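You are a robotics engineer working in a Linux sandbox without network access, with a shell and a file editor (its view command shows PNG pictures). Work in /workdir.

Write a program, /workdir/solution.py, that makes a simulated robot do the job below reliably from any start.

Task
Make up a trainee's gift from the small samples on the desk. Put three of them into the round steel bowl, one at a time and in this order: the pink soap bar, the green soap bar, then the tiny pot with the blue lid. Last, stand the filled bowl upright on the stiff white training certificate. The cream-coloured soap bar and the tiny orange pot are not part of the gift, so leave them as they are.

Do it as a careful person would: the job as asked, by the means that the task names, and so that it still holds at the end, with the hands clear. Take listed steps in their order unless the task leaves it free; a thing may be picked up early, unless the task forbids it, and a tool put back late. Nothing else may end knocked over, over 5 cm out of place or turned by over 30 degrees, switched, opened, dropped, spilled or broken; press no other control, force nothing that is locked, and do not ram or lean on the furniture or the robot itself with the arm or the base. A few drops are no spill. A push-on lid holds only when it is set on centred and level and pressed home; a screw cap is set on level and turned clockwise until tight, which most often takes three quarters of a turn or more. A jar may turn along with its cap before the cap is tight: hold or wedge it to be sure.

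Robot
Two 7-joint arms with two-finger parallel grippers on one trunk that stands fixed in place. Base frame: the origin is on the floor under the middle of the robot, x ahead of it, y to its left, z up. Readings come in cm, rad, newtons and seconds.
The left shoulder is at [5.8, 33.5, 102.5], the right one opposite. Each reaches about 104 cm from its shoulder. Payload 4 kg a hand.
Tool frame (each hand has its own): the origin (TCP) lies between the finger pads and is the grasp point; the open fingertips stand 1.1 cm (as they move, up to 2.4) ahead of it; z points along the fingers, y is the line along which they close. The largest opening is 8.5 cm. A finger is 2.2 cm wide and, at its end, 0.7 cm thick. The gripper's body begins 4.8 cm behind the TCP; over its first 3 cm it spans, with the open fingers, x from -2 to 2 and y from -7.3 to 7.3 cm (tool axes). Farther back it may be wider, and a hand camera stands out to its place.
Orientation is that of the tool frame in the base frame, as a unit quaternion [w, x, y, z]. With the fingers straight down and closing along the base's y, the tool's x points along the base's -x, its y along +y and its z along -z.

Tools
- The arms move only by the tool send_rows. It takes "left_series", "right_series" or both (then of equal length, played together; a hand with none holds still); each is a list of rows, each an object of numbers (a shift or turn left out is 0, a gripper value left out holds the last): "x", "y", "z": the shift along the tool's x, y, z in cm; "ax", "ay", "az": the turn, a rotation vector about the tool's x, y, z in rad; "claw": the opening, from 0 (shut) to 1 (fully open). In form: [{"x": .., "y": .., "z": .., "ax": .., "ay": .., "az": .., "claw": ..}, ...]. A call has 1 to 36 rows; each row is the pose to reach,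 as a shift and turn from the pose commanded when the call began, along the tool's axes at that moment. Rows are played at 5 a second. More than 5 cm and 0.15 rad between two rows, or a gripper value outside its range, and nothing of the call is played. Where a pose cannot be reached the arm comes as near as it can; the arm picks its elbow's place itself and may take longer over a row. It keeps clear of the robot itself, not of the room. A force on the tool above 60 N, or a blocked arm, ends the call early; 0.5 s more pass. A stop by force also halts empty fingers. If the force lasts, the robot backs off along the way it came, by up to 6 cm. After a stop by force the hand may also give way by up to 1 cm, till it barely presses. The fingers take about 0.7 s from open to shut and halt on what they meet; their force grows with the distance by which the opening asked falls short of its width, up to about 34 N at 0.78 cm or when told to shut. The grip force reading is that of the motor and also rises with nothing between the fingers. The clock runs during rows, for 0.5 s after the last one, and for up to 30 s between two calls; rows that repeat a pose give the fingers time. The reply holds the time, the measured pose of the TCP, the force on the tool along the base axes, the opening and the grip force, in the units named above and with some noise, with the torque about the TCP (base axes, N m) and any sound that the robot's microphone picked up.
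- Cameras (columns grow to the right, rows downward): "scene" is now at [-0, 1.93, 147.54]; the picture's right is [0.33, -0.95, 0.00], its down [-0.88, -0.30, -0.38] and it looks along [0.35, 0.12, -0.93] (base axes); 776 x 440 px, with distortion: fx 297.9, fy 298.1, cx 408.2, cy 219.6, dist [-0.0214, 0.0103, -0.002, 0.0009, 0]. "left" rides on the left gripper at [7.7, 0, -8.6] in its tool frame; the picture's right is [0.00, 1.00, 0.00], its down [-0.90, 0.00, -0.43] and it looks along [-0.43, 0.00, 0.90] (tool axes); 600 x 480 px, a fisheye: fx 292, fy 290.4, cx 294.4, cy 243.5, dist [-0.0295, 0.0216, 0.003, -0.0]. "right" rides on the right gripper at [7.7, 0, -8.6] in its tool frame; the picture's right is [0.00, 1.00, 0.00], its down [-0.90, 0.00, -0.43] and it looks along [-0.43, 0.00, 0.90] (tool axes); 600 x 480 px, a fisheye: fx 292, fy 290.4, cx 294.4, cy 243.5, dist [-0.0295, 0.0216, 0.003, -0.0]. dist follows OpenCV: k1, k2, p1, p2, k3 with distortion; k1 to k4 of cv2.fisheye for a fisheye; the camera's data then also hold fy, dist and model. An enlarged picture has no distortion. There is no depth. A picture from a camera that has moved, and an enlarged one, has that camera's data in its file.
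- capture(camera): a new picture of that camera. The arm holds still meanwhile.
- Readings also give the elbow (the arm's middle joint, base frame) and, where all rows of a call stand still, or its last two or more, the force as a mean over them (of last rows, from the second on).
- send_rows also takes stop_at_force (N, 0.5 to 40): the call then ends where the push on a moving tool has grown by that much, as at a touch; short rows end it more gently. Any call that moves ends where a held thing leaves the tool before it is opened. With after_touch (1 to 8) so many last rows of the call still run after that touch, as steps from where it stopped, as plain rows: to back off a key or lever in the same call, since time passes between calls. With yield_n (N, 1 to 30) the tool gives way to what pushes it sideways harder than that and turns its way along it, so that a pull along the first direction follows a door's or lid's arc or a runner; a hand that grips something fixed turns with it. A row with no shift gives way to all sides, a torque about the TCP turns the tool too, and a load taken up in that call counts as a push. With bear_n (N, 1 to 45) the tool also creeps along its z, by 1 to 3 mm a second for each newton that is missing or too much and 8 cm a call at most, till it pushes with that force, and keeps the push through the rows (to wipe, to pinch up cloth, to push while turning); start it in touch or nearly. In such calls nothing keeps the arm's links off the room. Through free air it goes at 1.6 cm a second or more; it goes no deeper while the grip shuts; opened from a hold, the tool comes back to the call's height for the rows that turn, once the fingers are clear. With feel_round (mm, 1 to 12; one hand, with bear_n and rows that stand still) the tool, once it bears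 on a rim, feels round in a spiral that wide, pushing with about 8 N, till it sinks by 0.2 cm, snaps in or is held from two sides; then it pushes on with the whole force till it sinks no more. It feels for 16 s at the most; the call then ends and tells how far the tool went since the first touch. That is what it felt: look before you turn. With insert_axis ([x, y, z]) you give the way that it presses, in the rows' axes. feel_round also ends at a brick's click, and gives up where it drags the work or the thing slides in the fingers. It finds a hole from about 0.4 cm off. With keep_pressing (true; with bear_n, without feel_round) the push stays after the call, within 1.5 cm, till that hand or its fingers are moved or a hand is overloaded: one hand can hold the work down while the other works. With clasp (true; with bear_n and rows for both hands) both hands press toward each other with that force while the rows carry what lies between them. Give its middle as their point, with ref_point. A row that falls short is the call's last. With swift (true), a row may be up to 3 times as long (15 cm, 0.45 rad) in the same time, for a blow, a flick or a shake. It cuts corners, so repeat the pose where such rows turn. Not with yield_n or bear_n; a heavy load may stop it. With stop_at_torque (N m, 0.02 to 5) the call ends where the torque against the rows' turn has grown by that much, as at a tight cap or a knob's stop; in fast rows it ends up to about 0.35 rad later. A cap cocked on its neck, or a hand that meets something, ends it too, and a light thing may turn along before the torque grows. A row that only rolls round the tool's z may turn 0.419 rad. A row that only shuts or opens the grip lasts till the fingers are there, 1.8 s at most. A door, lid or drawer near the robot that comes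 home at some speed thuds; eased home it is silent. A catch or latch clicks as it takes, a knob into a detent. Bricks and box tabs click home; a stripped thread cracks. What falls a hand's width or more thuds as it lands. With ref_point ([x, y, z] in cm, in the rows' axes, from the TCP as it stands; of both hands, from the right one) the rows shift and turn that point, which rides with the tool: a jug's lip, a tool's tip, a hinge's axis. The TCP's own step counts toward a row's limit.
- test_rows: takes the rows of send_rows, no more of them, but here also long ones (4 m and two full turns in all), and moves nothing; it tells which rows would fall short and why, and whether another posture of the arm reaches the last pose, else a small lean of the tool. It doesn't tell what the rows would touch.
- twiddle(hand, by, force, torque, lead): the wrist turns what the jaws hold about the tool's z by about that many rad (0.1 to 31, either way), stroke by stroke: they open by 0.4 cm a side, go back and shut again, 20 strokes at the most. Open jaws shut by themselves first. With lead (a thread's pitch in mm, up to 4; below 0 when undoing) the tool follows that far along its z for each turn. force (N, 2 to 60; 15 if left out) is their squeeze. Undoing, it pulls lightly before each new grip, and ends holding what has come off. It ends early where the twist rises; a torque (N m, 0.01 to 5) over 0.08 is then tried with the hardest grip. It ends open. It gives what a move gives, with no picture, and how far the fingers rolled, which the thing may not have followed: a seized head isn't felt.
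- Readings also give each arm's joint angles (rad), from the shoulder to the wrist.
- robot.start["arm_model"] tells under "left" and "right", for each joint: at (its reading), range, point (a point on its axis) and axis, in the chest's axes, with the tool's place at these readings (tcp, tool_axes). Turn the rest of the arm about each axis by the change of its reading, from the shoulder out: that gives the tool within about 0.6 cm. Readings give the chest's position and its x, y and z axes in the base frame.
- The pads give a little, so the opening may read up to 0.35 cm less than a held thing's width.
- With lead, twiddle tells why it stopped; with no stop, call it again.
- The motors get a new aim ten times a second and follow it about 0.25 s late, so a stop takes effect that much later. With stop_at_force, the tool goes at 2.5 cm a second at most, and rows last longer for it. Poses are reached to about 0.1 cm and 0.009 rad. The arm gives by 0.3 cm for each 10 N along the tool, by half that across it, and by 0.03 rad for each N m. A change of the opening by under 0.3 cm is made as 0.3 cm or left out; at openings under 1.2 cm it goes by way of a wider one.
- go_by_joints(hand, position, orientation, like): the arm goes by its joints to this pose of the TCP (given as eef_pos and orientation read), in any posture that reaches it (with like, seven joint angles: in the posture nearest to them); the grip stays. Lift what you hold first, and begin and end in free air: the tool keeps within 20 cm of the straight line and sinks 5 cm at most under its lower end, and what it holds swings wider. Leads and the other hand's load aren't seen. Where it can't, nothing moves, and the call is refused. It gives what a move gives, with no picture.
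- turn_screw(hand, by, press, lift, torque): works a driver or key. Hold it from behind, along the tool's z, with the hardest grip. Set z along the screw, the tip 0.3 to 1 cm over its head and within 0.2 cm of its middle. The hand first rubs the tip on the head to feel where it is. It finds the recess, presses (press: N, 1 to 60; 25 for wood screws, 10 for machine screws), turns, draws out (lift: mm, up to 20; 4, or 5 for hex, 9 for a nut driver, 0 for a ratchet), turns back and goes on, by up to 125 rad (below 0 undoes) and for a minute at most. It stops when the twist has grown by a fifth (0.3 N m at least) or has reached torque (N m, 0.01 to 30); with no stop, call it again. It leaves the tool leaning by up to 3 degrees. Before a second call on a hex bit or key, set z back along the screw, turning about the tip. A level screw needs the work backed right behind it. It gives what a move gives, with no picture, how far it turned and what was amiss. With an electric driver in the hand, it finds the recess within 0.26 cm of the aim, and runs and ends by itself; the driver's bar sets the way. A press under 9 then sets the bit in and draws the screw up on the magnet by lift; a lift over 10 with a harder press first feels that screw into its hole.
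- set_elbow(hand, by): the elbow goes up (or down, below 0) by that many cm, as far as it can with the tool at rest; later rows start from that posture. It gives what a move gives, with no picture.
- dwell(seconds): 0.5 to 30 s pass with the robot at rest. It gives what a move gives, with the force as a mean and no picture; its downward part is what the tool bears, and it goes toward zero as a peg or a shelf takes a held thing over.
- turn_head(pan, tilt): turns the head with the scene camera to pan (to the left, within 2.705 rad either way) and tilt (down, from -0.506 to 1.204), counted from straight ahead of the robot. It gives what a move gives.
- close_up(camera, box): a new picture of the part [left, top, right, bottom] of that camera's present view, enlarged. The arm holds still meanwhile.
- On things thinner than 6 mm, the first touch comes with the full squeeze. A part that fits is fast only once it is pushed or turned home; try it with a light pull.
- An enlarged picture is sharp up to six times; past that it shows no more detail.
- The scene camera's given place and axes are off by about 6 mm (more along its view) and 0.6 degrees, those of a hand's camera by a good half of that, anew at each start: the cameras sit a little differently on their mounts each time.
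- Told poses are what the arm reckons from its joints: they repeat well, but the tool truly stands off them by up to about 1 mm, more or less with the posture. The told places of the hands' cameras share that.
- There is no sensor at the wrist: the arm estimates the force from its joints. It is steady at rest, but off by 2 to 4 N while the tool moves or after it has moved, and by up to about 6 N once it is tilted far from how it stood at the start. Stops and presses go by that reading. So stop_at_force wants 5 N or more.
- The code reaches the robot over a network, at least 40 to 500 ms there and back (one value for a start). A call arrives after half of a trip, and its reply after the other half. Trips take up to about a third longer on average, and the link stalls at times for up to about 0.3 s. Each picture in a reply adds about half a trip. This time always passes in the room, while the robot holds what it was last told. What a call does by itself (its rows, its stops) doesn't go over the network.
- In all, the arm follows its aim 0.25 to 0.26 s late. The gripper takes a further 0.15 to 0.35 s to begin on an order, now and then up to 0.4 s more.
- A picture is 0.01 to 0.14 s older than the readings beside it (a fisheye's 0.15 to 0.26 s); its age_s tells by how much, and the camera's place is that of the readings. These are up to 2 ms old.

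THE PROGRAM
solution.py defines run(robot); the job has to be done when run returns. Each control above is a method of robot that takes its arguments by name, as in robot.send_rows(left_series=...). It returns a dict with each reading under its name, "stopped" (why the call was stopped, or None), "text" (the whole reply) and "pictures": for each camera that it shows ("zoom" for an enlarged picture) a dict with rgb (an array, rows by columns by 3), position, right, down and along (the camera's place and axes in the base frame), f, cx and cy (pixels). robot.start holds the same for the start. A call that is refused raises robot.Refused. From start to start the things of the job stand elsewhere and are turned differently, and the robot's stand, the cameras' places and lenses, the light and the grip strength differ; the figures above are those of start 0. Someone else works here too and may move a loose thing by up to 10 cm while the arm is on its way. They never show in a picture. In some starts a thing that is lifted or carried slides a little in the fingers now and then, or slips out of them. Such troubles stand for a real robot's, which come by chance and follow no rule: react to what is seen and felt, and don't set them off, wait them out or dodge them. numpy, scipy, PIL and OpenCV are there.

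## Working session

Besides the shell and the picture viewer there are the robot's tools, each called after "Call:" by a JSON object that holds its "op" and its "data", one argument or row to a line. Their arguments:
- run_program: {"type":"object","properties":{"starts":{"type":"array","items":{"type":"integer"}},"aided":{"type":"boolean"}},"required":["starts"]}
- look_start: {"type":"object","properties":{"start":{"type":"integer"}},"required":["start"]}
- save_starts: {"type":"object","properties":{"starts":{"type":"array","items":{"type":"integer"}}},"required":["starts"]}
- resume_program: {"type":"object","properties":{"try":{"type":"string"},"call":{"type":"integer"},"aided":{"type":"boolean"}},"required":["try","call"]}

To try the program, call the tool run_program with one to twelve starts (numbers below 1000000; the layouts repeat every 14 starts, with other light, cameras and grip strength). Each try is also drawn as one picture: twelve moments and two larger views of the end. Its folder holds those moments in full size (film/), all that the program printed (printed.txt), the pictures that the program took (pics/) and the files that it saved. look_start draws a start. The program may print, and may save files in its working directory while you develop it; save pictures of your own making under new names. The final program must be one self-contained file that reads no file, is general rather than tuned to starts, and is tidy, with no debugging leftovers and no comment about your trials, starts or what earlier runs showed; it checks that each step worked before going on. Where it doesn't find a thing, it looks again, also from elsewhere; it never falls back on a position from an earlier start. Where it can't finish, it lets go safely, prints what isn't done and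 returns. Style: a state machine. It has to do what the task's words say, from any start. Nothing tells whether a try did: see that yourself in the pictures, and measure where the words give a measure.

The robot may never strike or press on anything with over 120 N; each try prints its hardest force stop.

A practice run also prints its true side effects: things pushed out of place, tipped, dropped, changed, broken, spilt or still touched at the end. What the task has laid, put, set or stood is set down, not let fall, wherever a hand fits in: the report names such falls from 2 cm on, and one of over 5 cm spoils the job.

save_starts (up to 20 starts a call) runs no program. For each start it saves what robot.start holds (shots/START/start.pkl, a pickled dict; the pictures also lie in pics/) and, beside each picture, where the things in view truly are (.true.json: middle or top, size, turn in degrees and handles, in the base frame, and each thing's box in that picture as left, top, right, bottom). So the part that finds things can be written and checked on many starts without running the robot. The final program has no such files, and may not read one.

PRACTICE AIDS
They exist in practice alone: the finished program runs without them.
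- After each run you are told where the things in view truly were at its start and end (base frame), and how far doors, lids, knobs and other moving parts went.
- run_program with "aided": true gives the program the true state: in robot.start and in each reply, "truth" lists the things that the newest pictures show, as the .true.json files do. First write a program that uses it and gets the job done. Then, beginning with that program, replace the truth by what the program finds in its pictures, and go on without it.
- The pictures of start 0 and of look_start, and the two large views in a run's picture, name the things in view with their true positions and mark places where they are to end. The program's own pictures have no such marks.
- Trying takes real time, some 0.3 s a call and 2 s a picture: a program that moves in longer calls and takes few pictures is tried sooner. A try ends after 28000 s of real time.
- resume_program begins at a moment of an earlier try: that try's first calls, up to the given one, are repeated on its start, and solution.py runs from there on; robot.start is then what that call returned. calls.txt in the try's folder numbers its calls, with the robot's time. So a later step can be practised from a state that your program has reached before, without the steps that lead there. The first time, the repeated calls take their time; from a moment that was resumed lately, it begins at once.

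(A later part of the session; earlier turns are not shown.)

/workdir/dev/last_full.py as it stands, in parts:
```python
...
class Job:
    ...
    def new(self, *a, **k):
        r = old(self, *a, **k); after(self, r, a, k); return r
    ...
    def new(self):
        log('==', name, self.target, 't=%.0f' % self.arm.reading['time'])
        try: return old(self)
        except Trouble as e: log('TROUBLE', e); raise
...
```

```bash
cd /workdir; cat dev/p1_see.py
```

```text
# ---------------------------------------------------------------- seeing

# Colours are logarithmic and relative to white paper. Pallor runs from green over cream to pink.
LIGHT, WARMTH, TINT, PALLOR = range(4)
COLOUR_AXES = np.array([[0.33, 0.34, 0.33], [0.5, 0.5, -1.0], [0.75, -1.25, 0.5], [0.84, -1.16, 0.32]], np.float32)
CLIPPED_LEVEL = 251
WORK_AREA = ((12.0, 92.0), (-36.0, 68.0))
CELL = 0.4
EDGE_INSET = 0.08


@dataclass(frozen=True)
class Look:
    """How a thing shows in a picture."""
    band: tuple                 # heights over its foot between which its outline is taken
    step: tuple                 # the step in light, warmth or tint that counts as an edge
    bounds: dict                # channel: the range of its own colour
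    least_seen: float = 0.65    # share of its outline that has to show

    def matches(self, colours):
        return np.all([(low < colours[..., channel]) & (colours[..., channel] < high)
                       for channel, (low, high) in self.bounds.items()], axis=0)


def bar(name, size=BAR_SIZE):
    bounds = {LIGHT: (-0.6, 0.3), WARMTH: (0.04, 0.24), **BAR_HUES[name]}
    return Thing(name, size, 0.7, Look((0.3, size[2] - 0.3), (0.15, 0.06, 0.025), bounds))


BAR_HUES = {PINK: {TINT: (0.018, 0.14), PALLOR: (0.028, 0.17)},
            CREAM: {TINT: (-0.07, 0.0), PALLOR: (-0.028, 0.028)},
            GREEN: {TINT: (-0.2, -0.036), PALLOR: (-0.17, -0.028)}}
GREY = {LIGHT: (-1.4, 0.3), WARMTH: (-0.3, 0.2), TINT: (-0.06, 0.06)}
WHITE = {LIGHT: (-0.8, 0.3), WARMTH: (-0.3, 0.09), TINT: (-0.04, 0.04)}
BLUISH = {LIGHT: (-1.55, 0.1), WARMTH: (-1.3, -0.06), TINT: (-0.05, 0.4)}
REDDISH = {LIGHT: (-0.9, 0.0), WARMTH: (0.12, 1.0), TINT: (0.05, 0.3)}
MODELS = {thing.name: thing for thing in (
    Thing(BOWL, BOWL_SIZE, 9.0, Look((7.5, 7.5), (0.08, 0.06, 0.2), GREY, 0.58)),
    bar(PINK),
    bar(GREEN),
    Thing(BLUE, POT_SIZE, 1.95, Look((1.8, 2.8), (0.5, 0.08, 0.1), BLUISH)),
    bar(CREAM),
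    Thing(ORANGE, POT_SIZE, 1.95, Look((1.8, 2.8), (0.5, 0.15, 0.05), REDDISH)),
    Thing(CARD, CARD_SIZE, 0.1, Look((0.5, 0.5), (0.05, 0.04, 0.2), WHITE, 0.33)),
)}
# After a fall, a bar may also stand on its edge, and the pot may lie on its side or on its lid.
TOPPLED = {
    PINK: [bar(PINK, (7.6, 2.4, 5.2))],
    GREEN: [bar(GREEN, (7.6, 2.4, 5.2))],
    BLUE: [Thing(BLUE, POT_SIZE, 1.95, Look((0.0, 2.8), (0.06, 0.05, 0.2), WHITE)),
           *(LyingPot(BLUE, (3.9, 4.6, 3.9), 0.3, Look((1.95, 3.0), (1.0, 0.16, 0.2), BLUISH), yaw=yaw)
             for yaw in (0, np.pi))],
}


def log_levels(picture):
    """A picture's logarithmic red, green and blue, and where it is too bright to show its colour."""
    rgb = cv2.GaussianBlur(picture["rgb"].astype(np.float32), (0, 0), 0.8)
    return np.log(rgb + 12), cv2.dilate(rgb.max(axis=2), np.ones((3, 3))) > CLIPPED_LEVEL


def colour_cast(picture):
    """The colour of the palest parts of a picture that are not clipped."""
    levels, clipped = log_levels(picture)
    levels = levels[~clipped]
    paleness = levels.min(axis=1)
    white = np.median(levels[paleness >= np.percentile(paleness, 97)], axis=0)
    return white - white.min()


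class View:
    """A picture of the hand camera; `mount` corrects its told place and axes, `cast` its colours."""

    def __init__(self, picture, mount, cast):
        self.lens = picture
        told = np.column_stack([picture["right"], picture["down"], picture["along"]])
        self.position = picture["position"] + told @ mount[:3]
        self.axes = told @ Rotation.from_rotvec(mount[3:]).as_matrix()
        levels, clipped = log_levels(picture)
        white = np.float32(np.percentile(levels.min(axis=2), 90) + cast)
        self.colours = (levels - white) @ COLOUR_AXES.T
        self.blurred = cv2.GaussianBlur(self.colours, (0, 0), 1.5)
        self.clipped = clipped.astype(np.uint8)
        self.clear = np.zeros_like(self.clipped)
        cv2.circle(self.clear, (round(picture["cx"]), round(picture["cy"])), round(1.06 * picture["f"]), 1, -1)
        self.clear[[0, -1]] = self.clear[:, [0, -1]] = 0
        self.bowl = None

    def pixels(self, points):
        x, y, z = np.moveaxis((points - self.position) @ self.axes, -1, 0)
        aside = np.hypot(x, y) + 1e-9
        angle = np.arctan2(aside, z)
        scale = angle * np.polyval([*self.lens["dist"][::-1], 1], angle ** 2) / aside
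        return np.stack([self.lens["f"] * x * scale + self.lens["cx"],
                         self.lens["fy"] * y * scale + self.lens["cy"]], axis=-1).astype(np.float32)

    def hide(self, points, margin):
        """Leave out the part of the picture that a convex body covers, and some pixels more."""
        hull = cv2.convexHull(self.pixels(points).clip(-2000, 2000).astype(np.int32))
        cv2.fillConvexPoly(self.clear, hull, 0)
        cv2.polylines(self.clear, [hull], True, 0, 2 * margin)

    def behind_bowl(self, points):
        at_rim = project(self.position, points, self.bowl.top)
        low, high = ((ends - self.bowl.foot) @ [1, 1j, 0] for ends in (points, at_rim))
        nearest = low + (high - low) * np.clip((low / (low - high + 1e-9)).real, 0, 1)
        within = np.maximum(np.abs(low), np.abs(high)) < BOWL_WALL_RADIUS
        within &= points[..., 2] > DESK_Z + 1.0
        return (np.abs(nearest) < BOWL_WALL_RADIUS + 0.5) & ~within

    def sample(self, points, blurred=False):
        """Colours at a 2-d array of points, and which of them are in clear view."""
        pixels = self.pixels(points)
        colours = cv2.remap(self.blurred if blurred else self.colours, pixels, None, cv2.INTER_LINEAR)
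        clear = cv2.remap(self.clear, pixels, None, cv2.INTER_NEAREST) > 0
        return colours, clear if self.bowl is None else clear & ~self.behind_bowl(points)

    def is_clipped(self, points):
        return cv2.remap(self.clipped, self.pixels(points), None, cv2.INTER_NEAREST) > 0

    def silhouette(self, thing, count=96):
        """The thing's outline as the camera sees it, cast on the level of its top, with normals."""
        ring = resample(thing.contour(self.position), count)
        normals = np.cross(np.c_[np.roll(ring, -1, axis=0) - np.roll(ring, 1, axis=0), np.zeros(count)], UP)
        normals /= np.linalg.norm(normals, axis=1, keepdims=True)
        return np.c_[ring, np.full(count, thing.top)] - EDGE_INSET * normals, normals


@dataclass(frozen=True)
class Sighting:
    thing: Thing
    in_view: float      # share of its outline that is in clear view
    support: float      # share of that which shows as an edge
    sharpness: float    # the mean strength of the edge there
    contrast: float     # share of that beyond which lies another colour
    colour: np.ndarray  # plain white if all of it is clipped


def edge_strength(view, look, ring, normals, offsets):
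    """How clear an edge lies at each offset along each normal, from 0 to 1; NaN where hidden."""
    spread = 1.6 * np.linalg.norm(ring - view.position, axis=1)[:, None] / view.lens["f"]
    along = np.cross(normals, UP)[:, None]
    step, clear = 0, True
    for side, slide in product((-1, 1), (-1, 0, 1)):
        points = ring[:, None] + (offsets + side * spread)[..., None] * normals[:, None]
        colours, seen = view.sample(points + 1.5 * slide * spread[..., None] * along)
        step, clear = step + side * colours[..., :PALLOR] / 3, clear & seen
    step = np.linalg.norm(step / look.step, axis=-1)
    return np.where(clear, step / (step + 1), np.nan)


def fit_outline(view, thing, reach=1.2, free_height=False):
    """Shift and turn a thing, by up to about `reach`, until its outline lies on the picture's edges."""
    strides = np.arange(-4, 5)
    trials = np.array(list(product(strides, strides, [0] if thing.is_round else strides,
                                   strides[2:-2] if free_height else [0])))
    trials = trials[np.argsort(np.abs(trials).sum(axis=1), kind="stable")]
    for stride in np.geomspace(reach / 4, 0.025, 4):
        ring, normals = view.silhouette(thing)
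        spokes = ring - thing.crown
        radius = np.linalg.norm(spokes, axis=1).mean()
        effects = np.c_[normals[:, :2], np.cross(spokes, normals)[:, 2] / radius,
                        (spokes * normals).sum(axis=1) / radius]
        strength = edge_strength(view, thing.look, ring, normals, np.arange(-28, 29) * stride / 2)
        strength = cv2.blur(np.nan_to_num(strength, nan=0.25), (3 if stride > 0.1 else 1, 1))
        columns = np.rint(2 * trials @ effects.T).astype(int).clip(-28, 28) + 28
        x, y, turn, growth = trials[strength[np.arange(len(ring)), columns].sum(axis=1).argmax()] * stride
        crown = view.position + (thing.crown + [x, y, 0] - view.position) / (1 + growth / radius)
        thing = replace(thing, foot=crown - thing.size[2] * UP, yaw=thing.yaw + turn / radius)
    return thing


def sight(view, thing, reach=1.2, free_height=False):
    """Fit a thing to the picture near its given pose, and tell how well the picture bears it out."""
    thing = fit_outline(view, thing, reach, free_height)
    ring, normals = view.silhouette(thing)
    strength = edge_strength(view, thing.look, ring, normals, np.array([-0.12, 0, 0.12])).max(axis=1)
    visible = np.isfinite(strength)
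    middle = ring.mean(axis=0)
    inside = middle + np.sqrt(np.linspace(0, 1, 30))[:, None, None] * (ring - 0.3 * normals - middle)
    colours, clear = view.sample(inside)
    colours = colours[clear & ~view.is_clipped(inside)]
    colour = np.median(colours, axis=0) if len(colours) > 100 else np.zeros(4)
    outside = (ring + 1.2 * normals)[None]
    around = view.sample(outside, blurred=True)[0][0] * ~view.is_clipped(outside).T
    difference = np.linalg.norm((colour - around)[:, WARMTH:PALLOR] / thing.look.step[WARMTH:], axis=1)
    support, contrast = ((part & visible).sum() / max(visible.sum(), 1) for part in (strength > 0.42, difference > 0.8))
    return Sighting(thing, visible.mean(), support, strength[visible].sum() / max(visible.sum(), 1), contrast, colour)


def printed_share(view, thing):
    """The share of a thing's top that bears fine print."""
    x, y = 0.4 * np.array(thing.size[:2])
    face = np.moveaxis(np.mgrid[-x:x:100j, -y:y:68j, 0:1], 0, -1)[:, :, 0]
    colours, clear = view.sample(face @ turn_z(thing.yaw).T + thing.crown)
    kernel = np.ones((11, 11), np.uint8)
    dark = cv2.morphologyEx(cv2.GaussianBlur(colours[..., LIGHT], (0, 0), 0.7), cv2.MORPH_BLACKHAT, kernel)
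    return ((dark > 0.06) & (cv2.erode(clear.astype(np.uint8), kernel) > 0)).mean()


def rough_places(view, shape, count=9):
    """Places in the work area where edges run as the thing's outline does, around its colour."""
    look = shape.look
    (x0, x1), (y0, y1) = WORK_AREA
    grid = np.moveaxis(np.mgrid[x0:x1:CELL, y0:y1:CELL, 0:1], 0, -1)[:, :, 0] + shape.foot
    raised = grid + np.mean(look.band) * UP
    colours, clear = view.sample(raised, blurred=True)
    steps = [1.5 * np.gradient(colours[..., :PALLOR] / np.float32(look.step), axis=axis) for axis in (0, 1)]
    doubled = ((steps[0] + 1j * steps[1]) ** 2).sum(axis=-1)
    doubled *= cv2.erode(clear.astype(np.uint8), np.ones((3, 3))) / (np.abs(doubled) + 0.5)
    layers = [cv2.GaussianBlur(part.astype(np.float32), (0, 0), 0.8) for part in (doubled.real, doubled.imag)]
    half = int(np.hypot(*shape.size[:2]) / 2 / CELL) + 2
    yaws = shape.yaw + np.linspace(0, np.pi, 1 if shape.is_round else max(int(2 * shape.size[0]), 12), False)
    scores = []
    for yaw in yaws:
        ring = resample(replace(shape, yaw=yaw).contour(1e4 * UP), 240) @ [1, 1j]
        along = np.roll(ring, -1) - np.roll(ring, 1)
        pattern = np.zeros((2 * half + 1, 2 * half + 1), complex)
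        cells = tuple(np.rint(part / CELL).astype(int) + half for part in (ring.real, ring.imag))
        np.add.at(pattern, cells, -(along / np.abs(along)) ** 2 / len(ring))
        scores.append(sum(cv2.filter2D(layer, -1, part, borderType=cv2.BORDER_CONSTANT)
                          for layer, part in zip(layers, (pattern.real, pattern.imag))))
    core = (int(0.8 * min(shape.size[:2]) / CELL) | 1,) * 2
    coloured = cv2.blur(np.float32((look.matches(colours) | view.is_clipped(raised)) & clear), core)
    score = np.max(scores, axis=0) * (coloured >= 0.25 * cv2.blur(np.float32(clear), core))
    for _ in range(count):
        cell = np.unravel_index(score.argmax(), score.shape)
        if score[cell] < 0.12:
            return
        yield replace(shape, foot=grid[cell], yaw=yaws[np.argmax([layer[cell] for layer in scores])])
        score[np.linalg.norm(grid - grid[cell], axis=-1) < 0.6 * shape.size[1]] = 0


def resting_poses(view, rough, others):
    """The thing slid along the camera's ray onto each surface that could bear it there."""
    height = np.mean(rough.look.band) * UP
    bearers = [other for other in others.values()
               if rough.name in SAMPLES or (rough.name, other.name) == (BOWL, CARD)]
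    for bearer in (None, *bearers):
        level = DESK_Z if bearer is None else bearer.bearing_level
        foot = project(view.position, rough.foot + height, level + height[2]) - height
        covers = [other for other in bearers if other.name in (BOWL, CARD) and other.gap(foot) < 0]
        if (bearer is None or bearer.gap(foot) < 0) and all(cover.bearing_level <= level for cover in covers):
            yield replace(rough, foot=foot)


def is_whole(view, sighting):
    """Whether enough of a thing shows, and steeply enough, to tell its place."""
    thing = sighting.thing
    slope = np.linalg.norm((thing.crown - view.position)[:2]) / (view.position[2] - thing.top)
    return sighting.in_view * sighting.support > thing.look.least_seen and slope < 1.15


def is_telling(view, sighting, known):
    """Whether a sighting can only be of the thing that was looked for."""
    thing = sighting.thing
    if not thing.look.matches(sighting.colour):
        return False
    if thing.name in SAMPLES:
        if sighting.contrast > 0.95 and sighting.colour[LIGHT] > -0.2:
            return sighting.support > 0.72  # a bar that is as light as the paper has faint edges
        return sighting.support > (0.86 if sighting.contrast > 0.65 else 0.95)
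    if sighting.support < 0.88:
        return False
    if thing.name == BOWL or (BOWL in known and known[BOWL].gap(thing.foot) < 3):
        return True
    return printed_share(view, thing) > 0.004


def is_another_bar(sighting):
    name = sighting.thing.name
    return name in BARS and any(MODELS[other].look.matches(sighting.colour) for other in BARS if other != name)


def locate(view, shapes, known):
    """Where the picture shows a thing in one of its shapes, or None.

    It is tried where it was last seen, then anywhere.
    """
    name, sightings = shapes[0].name, []
    again = sight(view, known[name]) if name in known else None
    if again is not None and again.support > 0.75 and not is_another_bar(again):
        if again.support > 0.93 and again.in_view > 0.4:
            return again.thing if is_whole(view, again) else None
        sightings.append(again)
    others = {other: thing for other, thing in known.items() if other != name}
    for shape in shapes:
        for rough in rough_places(view, shape):
            trials = [sight(view, thing) for thing in resting_poses(view, rough, others)]
            sightings += [sighting for sighting in trials if is_telling(view, sighting, known)]
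    sightings = [sighting for sighting in sightings if is_whole(view, sighting)]
    return max(sightings, key=lambda found: found.support + found.sharpness).thing if sightings else None


def hangs_well(view, bowl):
    """Whether a lifted bowl is plainly seen where the grip should hold it, but for a slight sag."""
    found = sight(view, replace(bowl, foot=bowl.foot - 0.7 * UP), free_height=True)
    return found.support > 0.72 and bowl.foot[2] - found.thing.foot[2] < 2.0


def fit_mount(looks):
    """The correction of the camera's place and axes that makes pairs of (view, thing seen) agree."""
    tracks = defaultdict(list)
    for view, thing in looks:
        sighting = sight(view, thing, free_height=True)
        if sighting.support > 0.9 and is_whole(view, sighting):
            ray = (sighting.thing.crown - view.position) @ view.axes
            tracks[thing.name].append((view, ray, thing.top))

    def scatter(track, mount):
        spots = []
        for view, ray, level in track:
            origin = view.position + view.axes @ mount[:3]
            ray = view.axes @ Rotation.from_rotvec(mount[3:]).apply(ray)
            spots.append((origin + ray * (level - origin[2]) / ray[2])[:2])
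        return (spots - np.mean(spots, axis=0)).ravel()

    unmoved = [track for track in tracks.values() if np.abs(scatter(track, np.zeros(6))).max() < 2.0]

    def misfit(mount):
        return np.concatenate([scatter(track, mount) / 0.06 for track in unmoved] + [mount / MOUNT_ERROR])

    return least_squares(misfit, np.zeros(6), loss="soft_l1", x_scale=MOUNT_ERROR).x
```

```bash
cd /workdir; cat dev/p4_job.py
```

```text
# ---------------------------------------------------------------- the job

HOME = np.array([57.0, 16.0, 108.0])
HOME_JOINTS = (0.25, 0.4, 0.0, 1.25, 0.0, 1.5, -0.3)
PARKING = np.array([36.0, -42.0, 114.0])
SEARCH_SPOTS = ((62, 16), (36, 10), (62, -10), (62, 42), (38, 38), (76, 0), (76, 30))
SEARCH_MANNERS = ((38, 0.0), (28, 1.2), (28, -1.2))  # (distance, swing), taken in turn
SAFE_Z = 87.0
HOVER = 10.0
BOWL_HEADROOM = 4.3
LEG = 3.0
MOST_TROUBLES = 8


class Job:
    """The state machine. A state is a method that returns the next state, or raises Trouble."""

    def __init__(self, robot):
        self.robot = robot
        self.arm = Arm(robot, "left")
        self.mount = np.zeros(6)
        self.casts = []                     # the colour cast of each picture
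        self.things = {}                    # where each thing was last seen or put
        self.seen = []                      # names of the things in the newest picture
        self.unseen = set()                 # names of those that a search did not find again
        self.doubted = {}                   # places that a look from close by did not bear out
        self.target = None                  # name of the thing to move
        self.grip = None                    # how it is taken up
        self.held = None                    # the thing in the fingers, as it lay at that grip
        self.carry_z = None                 # the height of the hand that carries it
        self.release = self.landing = None  # how it is set down, and where it then lies
        self.placed = set()
        self.fallen = set()
        self.shunned = defaultdict(list)    # yaws of grips that did not work
        self.troubles = Counter()
        self.resume = self.prepare

    def run(self):
        state = self.prepare
        while state is not None:
            try:
                state = state()
            except (Trouble, self.robot.Refused) as trouble:
                print(f"{state.__name__}: {trouble}")
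                self.troubles[self.target] += 1
                if state == self.give_up:
                    return
                state = self.recover if self.troubles[self.target] <= MOST_TROUBLES else self.give_up

    # states

    def prepare(self):
        """Park the right arm out of the way and bring the left one over the desk."""
        right, mirror = Arm(self.robot, "right"), [1, -1, 1]
        right.set_opening(FULL_OPENING)
        swing = bearing(right.place * mirror) - bearing(PARKING * mirror)
        stopped = right.move(PARKING, right.attitude + [swing, 0, 0])
        if stopped and right.place[1] > -25:
            raise Trouble(f"the right arm is in the way: {stopped}")
        self.arm.take_posture(HOME, HOME_JOINTS)
        self.resume = self.calibrate
        return self.calibrate

    def calibrate(self):
        """See the same things from three sides, which tells how the camera sits on its mount."""
        looks = self.look()
        if BOWL not in self.things:
            self.find(BOWL)
        for swing in (1.4, -1.4):
            looks += self.look_at(self.things[BOWL].crown, 22, swing)
        self.mount = fit_mount(looks)
        self.resume = self.review
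        return self.review

    def review(self):
        """Check how the last step came out, and choose the next thing to move."""
        self.find(BOWL)
        if self.target in GIFT and self.target not in self.seen and not self.search(self.target):
            self.unseen.add(self.target)
        for name in GIFT:
            if not self.is_in_bowl(name):
                self.placed.discard(name)
            if name not in self.placed:
                self.target = name
                if not self.is_in_bowl(name) or self.can_set_anew():
                    return self.approach
                self.placed.add(name)
        self.target = BOWL
        if not self.search(CARD):
            if CARD not in self.things:
                raise Trouble(f"the {CARD} is nowhere to be seen")
            self.unseen.add(CARD)
        if BOWL in self.placed and self.bowl_offset() < 2.0:
            return self.finish
        return self.approach

    def approach(self):
        """Hover over the target until it is seen to lie where the grip was planned."""
        if self.target not in self.things:
            self.find(self.target)
        for _ in range(4):
            expected = self.things[self.target]
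            self.hover()
            self.look()
            if self.target not in self.seen:
                self.find(self.target)
            if apart(expected, self.things[self.target]) < 0.7:
                self.hover()
                return self.grasp
        raise Trouble(f"the {self.target} does not stay in one place")

    def grasp(self):
        """Go down round the target, make sure that it is there, and shut the fingers on it."""
        grip = self.grip
        self.shunned[self.target].append(grip.attitude[0])
        self.go(grip.place, grip.attitude, speed=0.6, touch=8)
        if not self.has_stayed(self.target):
            raise Trouble(f"the {self.target} is not between the fingers")
        self.arm.set_opening(0)
        if not -0.34 < self.arm.width - grip.width < 0.3 + 1.5 * abs(grip.attitude[1]):
            raise Trouble(f"the fingers have not caught the {self.target} well")
        self.shunned[self.target].pop()
        self.held = centred(self.things[self.target], grip)
        return self.carry_bowl if self.target == BOWL else self.carry_sample

    def carry_sample(self):
        """Bring the sample over a free spot in the bowl, and make sure that the bowl is still there."""
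        self.carry_z = self.grip.place[2] + HOVER + 0.5
        self.go([*self.grip.place[:2], self.carry_z], speed=2.0)
        for _ in range(4):
            contents = [other for other in self.contents() if other.name != self.target]
            plan = plan_release(self.held, self.grip, self.things[BOWL], contents, self.target != GIFT[-1])
            if plan is None:
                raise Trouble(f"there is no room for the {self.target} in the bowl")
            self.release, self.landing = plan
            self.go(self.release.place + (HOVER - 0.5) * UP, self.release.attitude, speed=2.5)
            if self.has_stayed(BOWL):
                return self.set_down
            self.find(BOWL)
        raise Trouble(f"the {BOWL} does not stay in one place")

    def carry_bowl(self):
        """Bring the bowl low over the certificate's middle, and see after each short leg how it hangs.

        A bowl that has slid in the fingers would drag things along, so the place to put it back moves with it.
        """
        self.landing = replace(self.held, foot=self.things[CARD].crown)
        self.release = replace(self.grip, place=self.grip.place + self.landing.foot - self.held.foot)
        way = np.linspace(self.held.foot, self.landing.foot, int(apart(self.held, self.landing) / LEG) + 2)
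        loose = [other for other in self.things.values() if other.name in SAMPLES and not self.is_in_bowl(other.name)]
        passed = [[other.top for other in loose if other.gap(foot) < BOWL_SIZE[0] / 2 + 0.5] for foot in way]
        highest = max(sum(passed, [self.things[CARD].top]))
        self.carry_z = self.grip.place[2] - self.held.foot[2] + highest + BOWL_HEADROOM
        for foot, beneath in zip(way, passed):
            place = self.grip.place + foot - self.held.foot
            self.go([*place[:2], self.carry_z], speed=1.0)
            if not beneath:
                self.held, self.grip = replace(self.held, foot=foot), replace(self.grip, place=place)
            if not hangs_well(self.take_view(), replace(self.held, foot=foot + (self.carry_z - place[2]) * UP)):
                raise Trouble(f"the {BOWL} does not hang well in the fingers")
        return self.set_down

    def set_down(self):
        """Lower the held thing until it rests at the planned height, then let go and rise."""
        if not self.lower(self.release):
            raise Trouble(f"something is in the way under the {self.target}")
        self.let_go(self.release.opening, self.landing)
        self.placed.add(self.target)
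        return self.review

    def recover(self):
        """Put back what is held, clear the desk and start the step anew, at times with a fresh search."""
        self.put_back()
        if self.target in GIFT and self.troubles[self.target] % 4 == 0:
            self.things.pop(self.target, None)
        self.arm.take_posture(HOME, HOME_JOINTS)
        return self.resume

    def finish(self):
        self.go(HOME, np.zeros(3))
        print("The gift is made up and stands on the certificate.")
        for name in sorted(self.unseen):
            print(f"Not confirmed: the {name} could not be seen at its place.")

    def give_up(self):
        undone = [f"the {name} is not in the bowl" for name in GIFT if not self.is_in_bowl(name)]
        print("Not done: " + "; ".join(undone + [f"the bowl is not known to stand on the {CARD}"]) + ".")
        self.put_back()
        self.go(HOME, np.zeros(3))

    # what is where

    def is_in_bowl(self, name):
        return name in self.things and BOWL in self.things and self.things[BOWL].gap(self.things[name].foot) < 0

    def contents(self):
        return [self.things[name] for name in SAMPLES if self.is_in_bowl(name)]

    def bowl_offset(self):
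        return np.linalg.norm((self.things[BOWL].foot - self.things[CARD].foot)[:2])

    def note(self, thing):
        """Record where a thing is; what lies in the bowl moves with the bowl."""
        if thing.name == BOWL:
            for other in self.contents():
                self.things[other.name] = replace(other, foot=other.foot + thing.foot - self.things[BOWL].foot)
        self.things[thing.name] = thing

    # looking

    def take_view(self):
        """A new picture, without the parts that the hand and its load cover."""
        picture = self.robot.capture(camera="left")["pictures"]["left"]
        self.casts.append(colour_cast(picture))
        view = View(picture, self.mount, np.median(self.casts, axis=0))
        parts = list(zip(hand_parts(self.arm.width), (6, 6, 1)))
        if self.held is not None and self.target != BOWL:
            load = np.vstack([self.held.outline(-1.0), self.held.outline(self.held.size[2] + 0.5)])
            parts.append(((load - self.grip.place) @ tool_axes(self.grip.attitude), 9))
        for part, margin in parts:
            view.hide(self.arm.place + part @ self.arm.axes.T, margin)
        return view

    def look(self):
        """Take a picture and note where it shows things. Returns pairs of (view, thing seen)."""
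        view, self.seen = self.take_view(), []
        for name, model in MODELS.items():
            if self.held is not None and name == self.target:
                continue
            view.bowl = None if name == BOWL else self.things.get(BOWL)
            toppled = TOPPLED.get(name, []) if name in self.fallen else []
            thing = locate(view, [model, *toppled], self.things)
            if thing is None:
                continue
            doubles = [other.name for other in self.things.values() if other.name != name
                       and {name, other.name} <= set(SAMPLES) and apart(thing, other) < 2.0]
            if not any(double in self.seen for double in doubles):
                for double in doubles:
                    del self.things[double]
                self.note(thing)
                self.seen.append(name)
                self.unseen.discard(name)
        view.bowl = None
        return [(view, self.things[name]) for name in self.seen]

    def look_at(self, spot, distance, swing=0.0):
        self.rise()
        pose = plan_look(spot, distance, swing)
        if pose is not None:
            self.go(*pose, opening=FULL_OPENING if self.held is None else None)
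        return self.look()

    def search(self, name):
        """Look for a thing: from over its last place, from round about there, then all over the desk."""
        stands = []
        if name in self.things:
            spot, distance = self.things[name].crown, 36 if name == CARD else 26
            stands += [(spot, distance, 0.0), (spot, distance + 8, 1.3)]
            stands += [(spot + turn_z(heading) @ [10, 0, 0], distance + 4, 0.0) for heading in (2.1, 0, -2.1)]
        manner = SEARCH_MANNERS[self.troubles[self.target] % len(SEARCH_MANNERS)]
        stands += [(np.array([x, y, DESK_Z]), *manner) for x, y in SEARCH_SPOTS]
        for stand in stands:
            self.look_at(*stand)
            if name in self.seen:
                return True
        return False

    def find(self, name):
        if not self.search(name):
            raise Trouble(f"the {name} is nowhere to be seen")

    def has_stayed(self, name):
        """Check from close by that a thing is at its place, unless it was found there after a like doubt."""
        thing, doubted = self.things[name], self.doubted.pop(name, None)
        if doubted is not None and apart(thing, doubted) < 0.7:
            return True
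        view = self.take_view()
        view.bowl = None if name == BOWL else self.things[BOWL]
        again = sight(view, thing, free_height=name == BOWL)
        if again.support > 0.65 and apart(again.thing, thing) < 0.7 and not is_another_bar(again):
            return True
        self.doubted[name] = thing
        return False

    # moving

    def go(self, place, attitude=None, opening=None, speed=3.0, touch=None):
        stopped = self.arm.move(place, attitude, opening, speed, touch)
        self.check_hold(stopped)
        if stopped:
            raise Trouble(stopped)

    def check_hold(self, stopped):
        """If the load has slipped out, it is taken to lie under the hand until it is seen."""
        if self.held is not None and (self.arm.width < self.grip.width / 4 or "left the tool" in str(stopped)):
            foot = self.held.foot + self.arm.place - self.grip.place
            self.note(replace(self.held, foot=np.array([*foot[:2], DESK_Z])))
            self.held = None
            self.fallen.add(self.target)
            raise Trouble(f"the {self.target} has slipped out of the fingers")

    def rise(self):
        if self.arm.place[2] < SAFE_Z - 1:
            self.go([*self.arm.place[:2], max(SAFE_Z, self.arm.place[2] + 8)], speed=1.5)

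    def plan_grip(self):
        thing, shunned = self.things[self.target], self.shunned[self.target]
        obstacles = [Wall(other) if other.name == BOWL and self.is_in_bowl(self.target) else other
                     for other in self.things.values() if other is not thing and other.top > thing.foot[2] + 0.6]
        if self.target == BOWL:
            return plan_rim_grip(thing, self.things[CARD], obstacles, shunned)
        return plan_pick(thing, obstacles, shunned)

    def can_set_anew(self):
        """Whether a sample that has slipped into the bowl can be taken up and set down properly."""
        return self.target in self.seen and self.troubles[self.target] <= 2 and self.plan_grip() is not None

    def hover(self):
        self.grip = self.plan_grip()
        if self.grip is None:
            raise Trouble(f"there is no room for the hand at the {self.target}")
        self.go(self.grip.place + HOVER * UP, self.grip.attitude, self.grip.opening)

    def lower(self, grip):
        """Lower the held thing till it bears on something; an early touch has to come twice.

        Tells whether the hand is then as low as the grip, but for what the thing may have slid.
        """
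        height = np.inf
        for _ in range(4):
            self.check_hold(self.arm.move(grip.place - 1.0 * UP, grip.attitude, speed=0.4, touch=6))
            before, height = height, self.arm.place[2] - grip.place[2]
            if height < 1.0 or height > before - 0.3:
                break
        return height < (3.5 if self.target == BOWL else 2.0)

    def let_go(self, opening, lying):
        self.arm.set_opening(opening)
        self.held = None
        self.note(lying)
        self.rise()

    def put_back(self):
        """Empty the hand, setting its load down where it was taken up, and rise clear of the desk."""
        if self.held is None:
            if self.grip is not None and self.arm.width < self.grip.opening - 0.5:
                self.arm.set_opening(self.grip.opening)
            self.rise()
            return
        self.go([*self.arm.place[:2], self.carry_z], speed=1.5)
        self.go([*self.grip.place[:2], self.carry_z], self.grip.attitude, speed=1.5)
        self.lower(self.grip)
        self.let_go(self.grip.opening, self.held)


def run(robot):
    Job(robot).run()
```

View /workdir/runs/027_start28015/film.png

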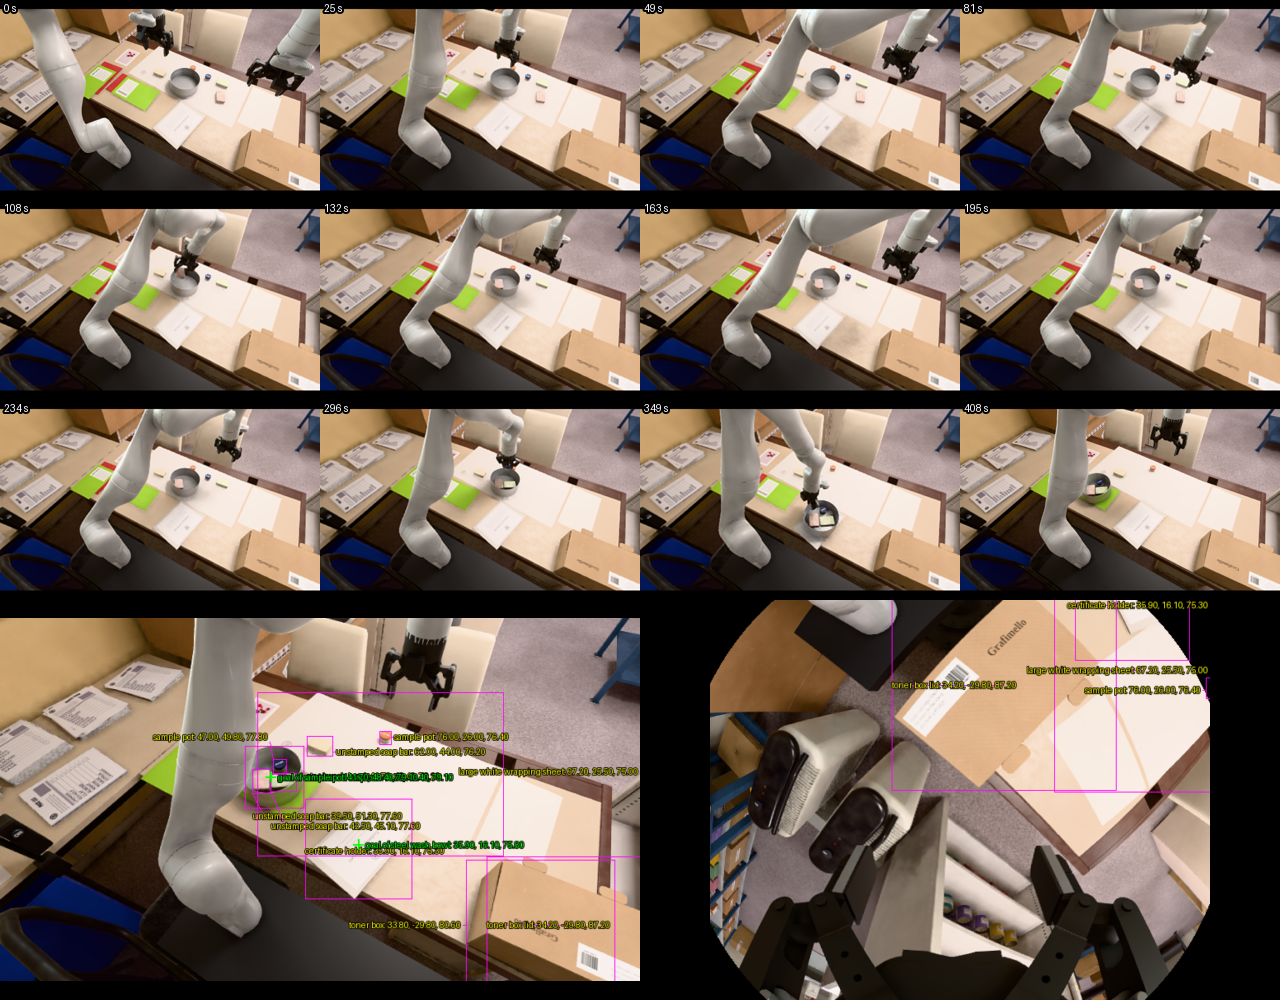

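```bash
cd /workdir; cat dev/e32.py; echo ------; cat dev/e6.py; echo -----; cat dev/e7.py; echo ----; cat dev/p5_dev.py; echo; cat dev/mk.sh; ls runs/027_start28015/pics | head -20; cat runs/027_start28015/calls.txt | head -220
```

```text
import sys,glob,json,pickle; sys.path.insert(0,'/workdir')
from solution import *
from PIL import Image
np.set_printoptions(precision=2,suppress=True,linewidth=200)
def load(f):
    d=json.load(open(f.replace('.png','.json')))
    p={k:(np.array(v) if isinstance(v,list) else v) for k,v in d.items()}
    p['rgb']=np.array(Image.open(f).convert('RGB')); return p
CAM=np.array([[0,1,0],[-0.9014,0,-0.433],[-0.433,0,0.9014]]).T
def hand(p):
    A=np.column_stack([p['right'],p['down'],p['along']])@CAM.T
    return p['position']-A@CAMERA_PLACE,A
def view(p,w,mount=np.zeros(6)):
    v=View(p,mount,colour_cast(p)); pl,A=hand(p)
    for part,m in zip(hand_parts(w),(6,6,1)): v.hide(pl+part@A.T,m)
    return v
if __name__=='__main__':
  for a,b in (('082','085'),('102','105')):
    p,q=[load(f'/workdir/runs/020_start470005/pics/{n}_left.png') for n in (a,b)]
    pl,A=hand(p); 
    bowl=replace(MODELS[BOWL],foot=np.array([*(pl+A[:,1]*8.7)[:2],75.]))
    s=sight(view(p,3.6),bowl); print('before',s.thing.foot,s.in_view,s.support)
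    bowl=replace(s.thing,foot=s.thing.foot+hand(q)[0]-pl); v=view(q,0.45); print('lift',hand(q)[0]-pl)
    for drop in (0.7,2,3.3,4.6):
        g=sight(v,replace(bowl,foot=bowl.foot-drop*UP),free_height=True)
        print(drop,g.thing.foot-bowl.foot,'view %.2f sup %.2f sharp %.2f'%(g.in_view,g.support,g.sharpness))
------
# global search (nothing known but bowl and card) on every picture
from e1 import *
from multiprocessing import Pool
def one(f):
    rows=[]
    for name,i,v,K,s in frames(f):
        if s['heldname'] or s['place'][2]<85: continue
        for n in sys.argv[1:] and [m for m in MODELS if any(a in m for a in sys.argv[1:])] or MODELS:
            v.bowl=None if n==BOWL else K.get(BOWL)
            t0=time.time(); f=locate(v,[MODELS[n]],{m:K[m] for m in (BOWL,CARD) if m!=n and m in K}); dt=time.time()-t0
            ref=sight(v,K[n]) if n in K else None
            rows.append(dict(run=name,i=i,n=n,err=f and (apart(f,K[n]) if n in K else 99),found=f and ds(sight(v,f,.2)),ref=ref and ds(ref),whole=ref and is_whole(v,replace(ref,support=1.)) and ref.support>.6,sup=ref and ref.support,col=ref and ref.colour,dt=dt))
    return rows
if __name__=='__main__':
    fs=sorted(glob.glob('../runs/00[89]*/shots.pkl')+glob.glob('../runs/01[0356]*/shots.pkl'))
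    with Pool(2) as p: R=sum(p.map(one,fs,1),[])
    pickle.dump(R,open('cands.pkl','wb'))
-----
import pickle,numpy as np
np.set_printoptions(precision=3,suppress=True,linewidth=200)
R=pickle.load(open('cands.pkl','rb'))
for n in sorted({r['n'] for r in R}):
    Q=[r for r in R if r['n']==n]; ok=[r for r in Q if r['found'] and r['err']<0.7]; W=[r for r in Q if r['whole'] and r['col'].any()]
    miss=[r for r in Q if not r['found'] and r['whole']]
    print('==',n,'ok',len(ok),'miss',len(miss),'err',np.percentile([r['err'] for r in ok],[50,95]),'dt %.2f'%np.mean([r['dt'] for r in Q]),*[c+str(np.percentile([r['col'][k] for r in W],[0,100])) for k,c in enumerate('LWTP')])
    for r in Q:
        if r['found'] and r['err']>=0.7 and not (r['err']<3 and ('75.8]' in r['found'] or '76.4]' in r['found'] or r['i']<3)): print('  WRONG',r['run'][2:],r['i'],'err %.1f'%r['err'],r['found'])
    for r in [m for m in miss if m['col'].any()][:0 if 'cert' in n else 8]: print('  miss',r['run'][2:],r['i'],r['ref'])
----


# ---- development logging
import pickle, functools
LOG = open('log.txt', 'w'); SHOTS = []
np.set_printoptions(precision=2, suppress=True, linewidth=200)
def log(*a): print(*a, file=LOG, flush=True)
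def d(t): return '%s(%.1f %.1f %.1f %.0f)' % (t.name.replace('pot with the ', '')[:5] + ('' if t.look is MODELS[t.name].look else '*%.1f' % t.size[2]), *t.foot, np.degrees(wrap(t.yaw, np.pi)))
def hook(cls, name, after):
    old = getattr(cls, name)
    @functools.wraps(old)
    def new(self, *a, **k):
        r = old(self, *a, **k); after(self, r, a, k); return r
    setattr(cls, name, new)
def state(name):
    old = getattr(Job, name)
    @functools.wraps(old)
    def new(self):
        log('==', name, self.target, 't=%.0f' % self.arm.reading['time'])
        try: return old(self)
        except Trouble as e: log('TROUBLE', e); raise
    setattr(Job, name, new)
for n in 'prepare calibrate review approach grasp carry_sample carry_bowl set_down recover finish give_up'.split(): state(n)
hook(Arm, 'move', lambda s, r, a, k: log('  move', s.place.round(1), s.attitude.round(2), 'off', (s.place - a[0]).round(1), 'w', s.width, (r or '')[:70]))
hook(Arm, 'set_opening', lambda s, r, a, k: log('  opening', a[0], s.width))
def shot(s, v, a, k):
    SHOTS.append(dict(pic=v.lens, place=s.arm.place, axes=s.arm.axes, width=s.arm.width, mount=s.mount, clear=v.clear.copy(), target=s.target,
                      things={n: dict(foot=t.foot, yaw=t.yaw, size=t.size) for n, t in s.things.items()}, held=s.held is not None)); log('  pic', len(SHOTS) - 1)
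hook(Job, 'take_view', shot)
hook(Job, 'look', lambda s, r, a, k: log('  seen', *[d(s.things[n]) for n in s.seen]))
hook(Job, 'calibrate', lambda s, r, a, k: log('  mount', s.mount[:3], s.mount[3:] * 57.3))
hook(Job, 'carry_sample', lambda s, r, a, k: log('  landing', d(s.landing)))
_sight = sight; LAST = []
def sight(*a, **k):
    LAST[:] = [_sight(*a, **k)]; return LAST[0]
hook(Job, 'has_stayed', lambda s, r, a, k: log('  stayed', r, a[0], 'view %.2f sup %.2f' % (LAST[0].in_view, LAST[0].support), LAST[0].thing.foot - s.things[a[0]].foot))
_hang = hangs_well
def hangs_well(v, b):
    r = _hang(v, b); log('  sag %.1f/%.2f%s' % (b.foot[2] - LAST[0].thing.foot[2], LAST[0].support, '' if r else '!'), 'view %.2f' % LAST[0].in_view); return r
def run(robot):
    job = Job(robot)
    try: job.run()
    finally:
        log('END', *[d(t) for t in job.things.values()]); pickle.dump(SHOTS, open('shots.pkl', 'wb'))

#!/bin/sh
cd /workdir/dev; cat p0_head.py p1_see.py p2_plan.py p3_arm.py p4_job.py "$@" > ../solution.py; python3 -c "import ast;ast.parse(open('../solution.py').read())"; wc -l ../solution.py
000_left.json
000_left.png
000_right.json
000_right.png
000_scene.json
000_scene.png
005_left.json
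005_left.png
008_left.json
008_left.png
012_left.json
012_left.png
015_left.json
015_left.png
017_left.json
017_left.png
020_left.json
020_left.png
023_left.json
023_left.png
1 1.2 s send_rows
2 4.4 s send_rows
3 13.0 s go_by_joints
4 13.1 s capture
5 19.3 s send_rows
6 19.4 s capture
7 25.4 s send_rows
8 28.6 s send_rows
9 28.7 s capture
10 34.9 s send_rows
11 35.0 s capture
12 39.5 s send_rows
13 39.6 s capture
14 43.6 s send_rows
15 43.7 s capture
16 49.3 s send_rows
17 49.4 s capture
18 55.6 s send_rows
19 55.7 s capture
20 59.5 s send_rows
21 59.6 s capture
22 66.4 s send_rows
23 66.5 s capture
24 70.8 s send_rows
25 71.0 s capture
26 76.0 s send_rows
27 76.1 s capture
28 81.1 s send_rows
29 81.2 s capture
30 86.0 s send_rows
31 86.1 s capture
32 91.1 s send_rows
33 91.2 s capture
34 94.7 s send_rows
35 99.5 s send_rows
36 99.6 s capture
37 101.7 s send_rows
38 103.7 s send_rows
39 107.8 s send_rows
40 107.9 s capture
41 111.5 s send_rows
42 114.6 s send_rows
43 116.2 s send_rows
44 118.2 s send_rows
45 120.7 s send_rows
46 120.8 s capture
47 125.9 s send_rows
48 126.0 s capture
49 132.3 s send_rows
50 132.4 s capture
51 137.8 s send_rows
52 137.9 s capture
53 142.8 s send_rows
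54 142.8 s capture
55 145.3 s send_rows
56 145.4 s capture
57 149.4 s send_rows
58 149.5 s capture
59 153.4 s send_rows
60 153.5 s capture
61 157.7 s send_rows
62 157.8 s capture
63 163.1 s send_rows
64 163.2 s capture
65 169.4 s send_rows
66 169.5 s capture
67 173.6 s send_rows
68 173.7 s capture
69 179.9 s send_rows
70 180.0 s capture
71 184.4 s send_rows
72 184.5 s capture
73 188.3 s go_by_joints
74 190.1 s send_rows
75 190.2 s capture
76 195.4 s send_rows
77 195.6 s capture
78 201.1 s send_rows
79 201.2 s capture
80 206.7 s send_rows
81 206.8 s capture
82 209.8 s send_rows
83 209.9 s capture
84 215.0 s send_rows
85 215.1 s capture
86 221.1 s send_rows
87 221.2 s capture
88 226.6 s send_rows
89 226.7 s capture
90 231.5 s send_rows
91 231.6 s capture
92 234.5 s send_rows
93 234.6 s capture
94 238.4 s send_rows
95 238.6 s capture
96 243.8 s send_rows
97 243.9 s capture
98 249.0 s send_rows
99 252.0 s send_rows
100 256.7 s send_rows
101 256.8 s capture
102 259.3 s send_rows
103 261.3 s send_rows
104 264.1 s send_rows
105 264.2 s capture
106 267.8 s send_rows
107 270.6 s send_rows
108 272.2 s send_rows
109 274.2 s send_rows
110 277.0 s send_rows
111 277.1 s capture
112 280.6 s send_rows
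113 280.7 s capture
114 284.3 s send_rows
115 289.2 s send_rows
116 289.3 s capture
117 291.3 s send_rows
118 293.3 s send_rows
119 296.5 s send_rows
120 296.6 s capture
121 300.1 s send_rows
122 303.2 s send_rows
123 304.8 s send_rows
124 306.8 s send_rows
125 308.8 s send_rows
126 308.9 s capture
127 312.8 s send_rows
128 312.9 s capture
129 318.4 s send_rows
130 318.5 s capture
131 319.8 s send_rows
132 324.7 s send_rows
133 324.8 s capture
134 326.7 s send_rows
135 328.7 s send_rows
136 328.8 s capture
137 330.3 s send_rows
138 330.4 s capture
139 332.0 s send_rows
140 332.1 s capture
141 333.6 s send_rows
142 333.7 s capture
143 335.3 s send_rows
144 335.4 s capture
145 336.9 s send_rows
146 337.0 s capture
147 338.6 s send_rows
148 338.7 s capture
149 340.2 s send_rows
150 340.4 s capture
151 341.9 s send_rows
152 342.0 s capture
153 343.5 s send_rows
154 343.6 s capture
155 347.1 s send_rows
156 348.7 s send_rows
157 350.7 s send_rows
158 352.5 s send_rows
159 352.6 s capture
160 356.7 s send_rows
161 356.8 s capture
162 360.2 s send_rows
163 360.6 s capture
164 362.5 s send_rows
165 367.4 s send_rows
166 367.5 s capture
167 369.9 s send_rows
168 371.8 s send_rows
169 371.9 s capture
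170 373.6 s send_rows
171 373.8 s capture
172 375.5 s send_rows
173 375.6 s capture
174 377.2 s send_rows
175 377.3 s capture
176 378.8 s send_rows
177 378.9 s capture
178 380.5 s send_rows
179 380.6 s capture
180 382.3 s send_rows
181 382.4 s capture
182 384.2 s send_rows
183 384.3 s capture
184 386.0 s send_rows
185 386.1 s capture
186 387.7 s send_rows
187 387.8 s capture
188 389.6 s send_rows
189 389.7 s capture
190 391.2 s send_rows
191 391.3 s capture
192 394.9 s send_rows
193 396.7 s send_rows
194 398.7 s send_rows
195 401.3 s send_rows
196 401.4 s capture
197 403.4 s send_rows
198 403.5 s capture
199 407.6 s send_rows
```

```bash
cd /workdir; python3 -c "
from PIL import Image, ImageDraw
ns=['005','008','012','015','017','020','023','025','048','050','159','161','163','166','196','198']
import os
ns=[n for n in ns if os.path.exists(f'runs/027_start28015/pics/{n}_left.png')]
print(sorted(f[:3] for f in os.listdir('runs/027_start28015/pics') if f.endswith('left.png')))
"

```

```text
['000', '005', '008', '012', '015', '017', '020', '023', '026', '028', '031', '033', '036', '039', '041', '044', '048', '053', '061', '063', '066', '068', '071', '073', '075', '078', '080', '083', '085', '088', '090', '093', '096', '099', '101', '104', '106', '108', '111', '113', '115', '118', '120', '122', '127', '132', '138', '141', '144', '149', '155', '158', '160', '163', '166', '169', '171', '173', '175', '177', '179', '181', '183', '185', '191', '193', '195', '199', '202', '204', '206', '208', '210', '212', '214', '216', '218', '221', '223', '225', '230', '232']
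```

```bash
cd /workdir; python3 -c "
from PIL import Image, ImageDraw
ns=['005','008','015','017','020','023','155','158','191','193','195','199']
W=Image.new('RGB',(1600,960))
for i,n in enumerate(ns):
    im=Image.open(f'runs/027_start28015/pics/{n}_left.png').resize((400,320)); ImageDraw.Draw(im).text((3,3),n,fill='red'); W.paste(im,(i%4*400,i//4*320))
W.save('tmp_a.png')
"

```

```text
(no output)
```

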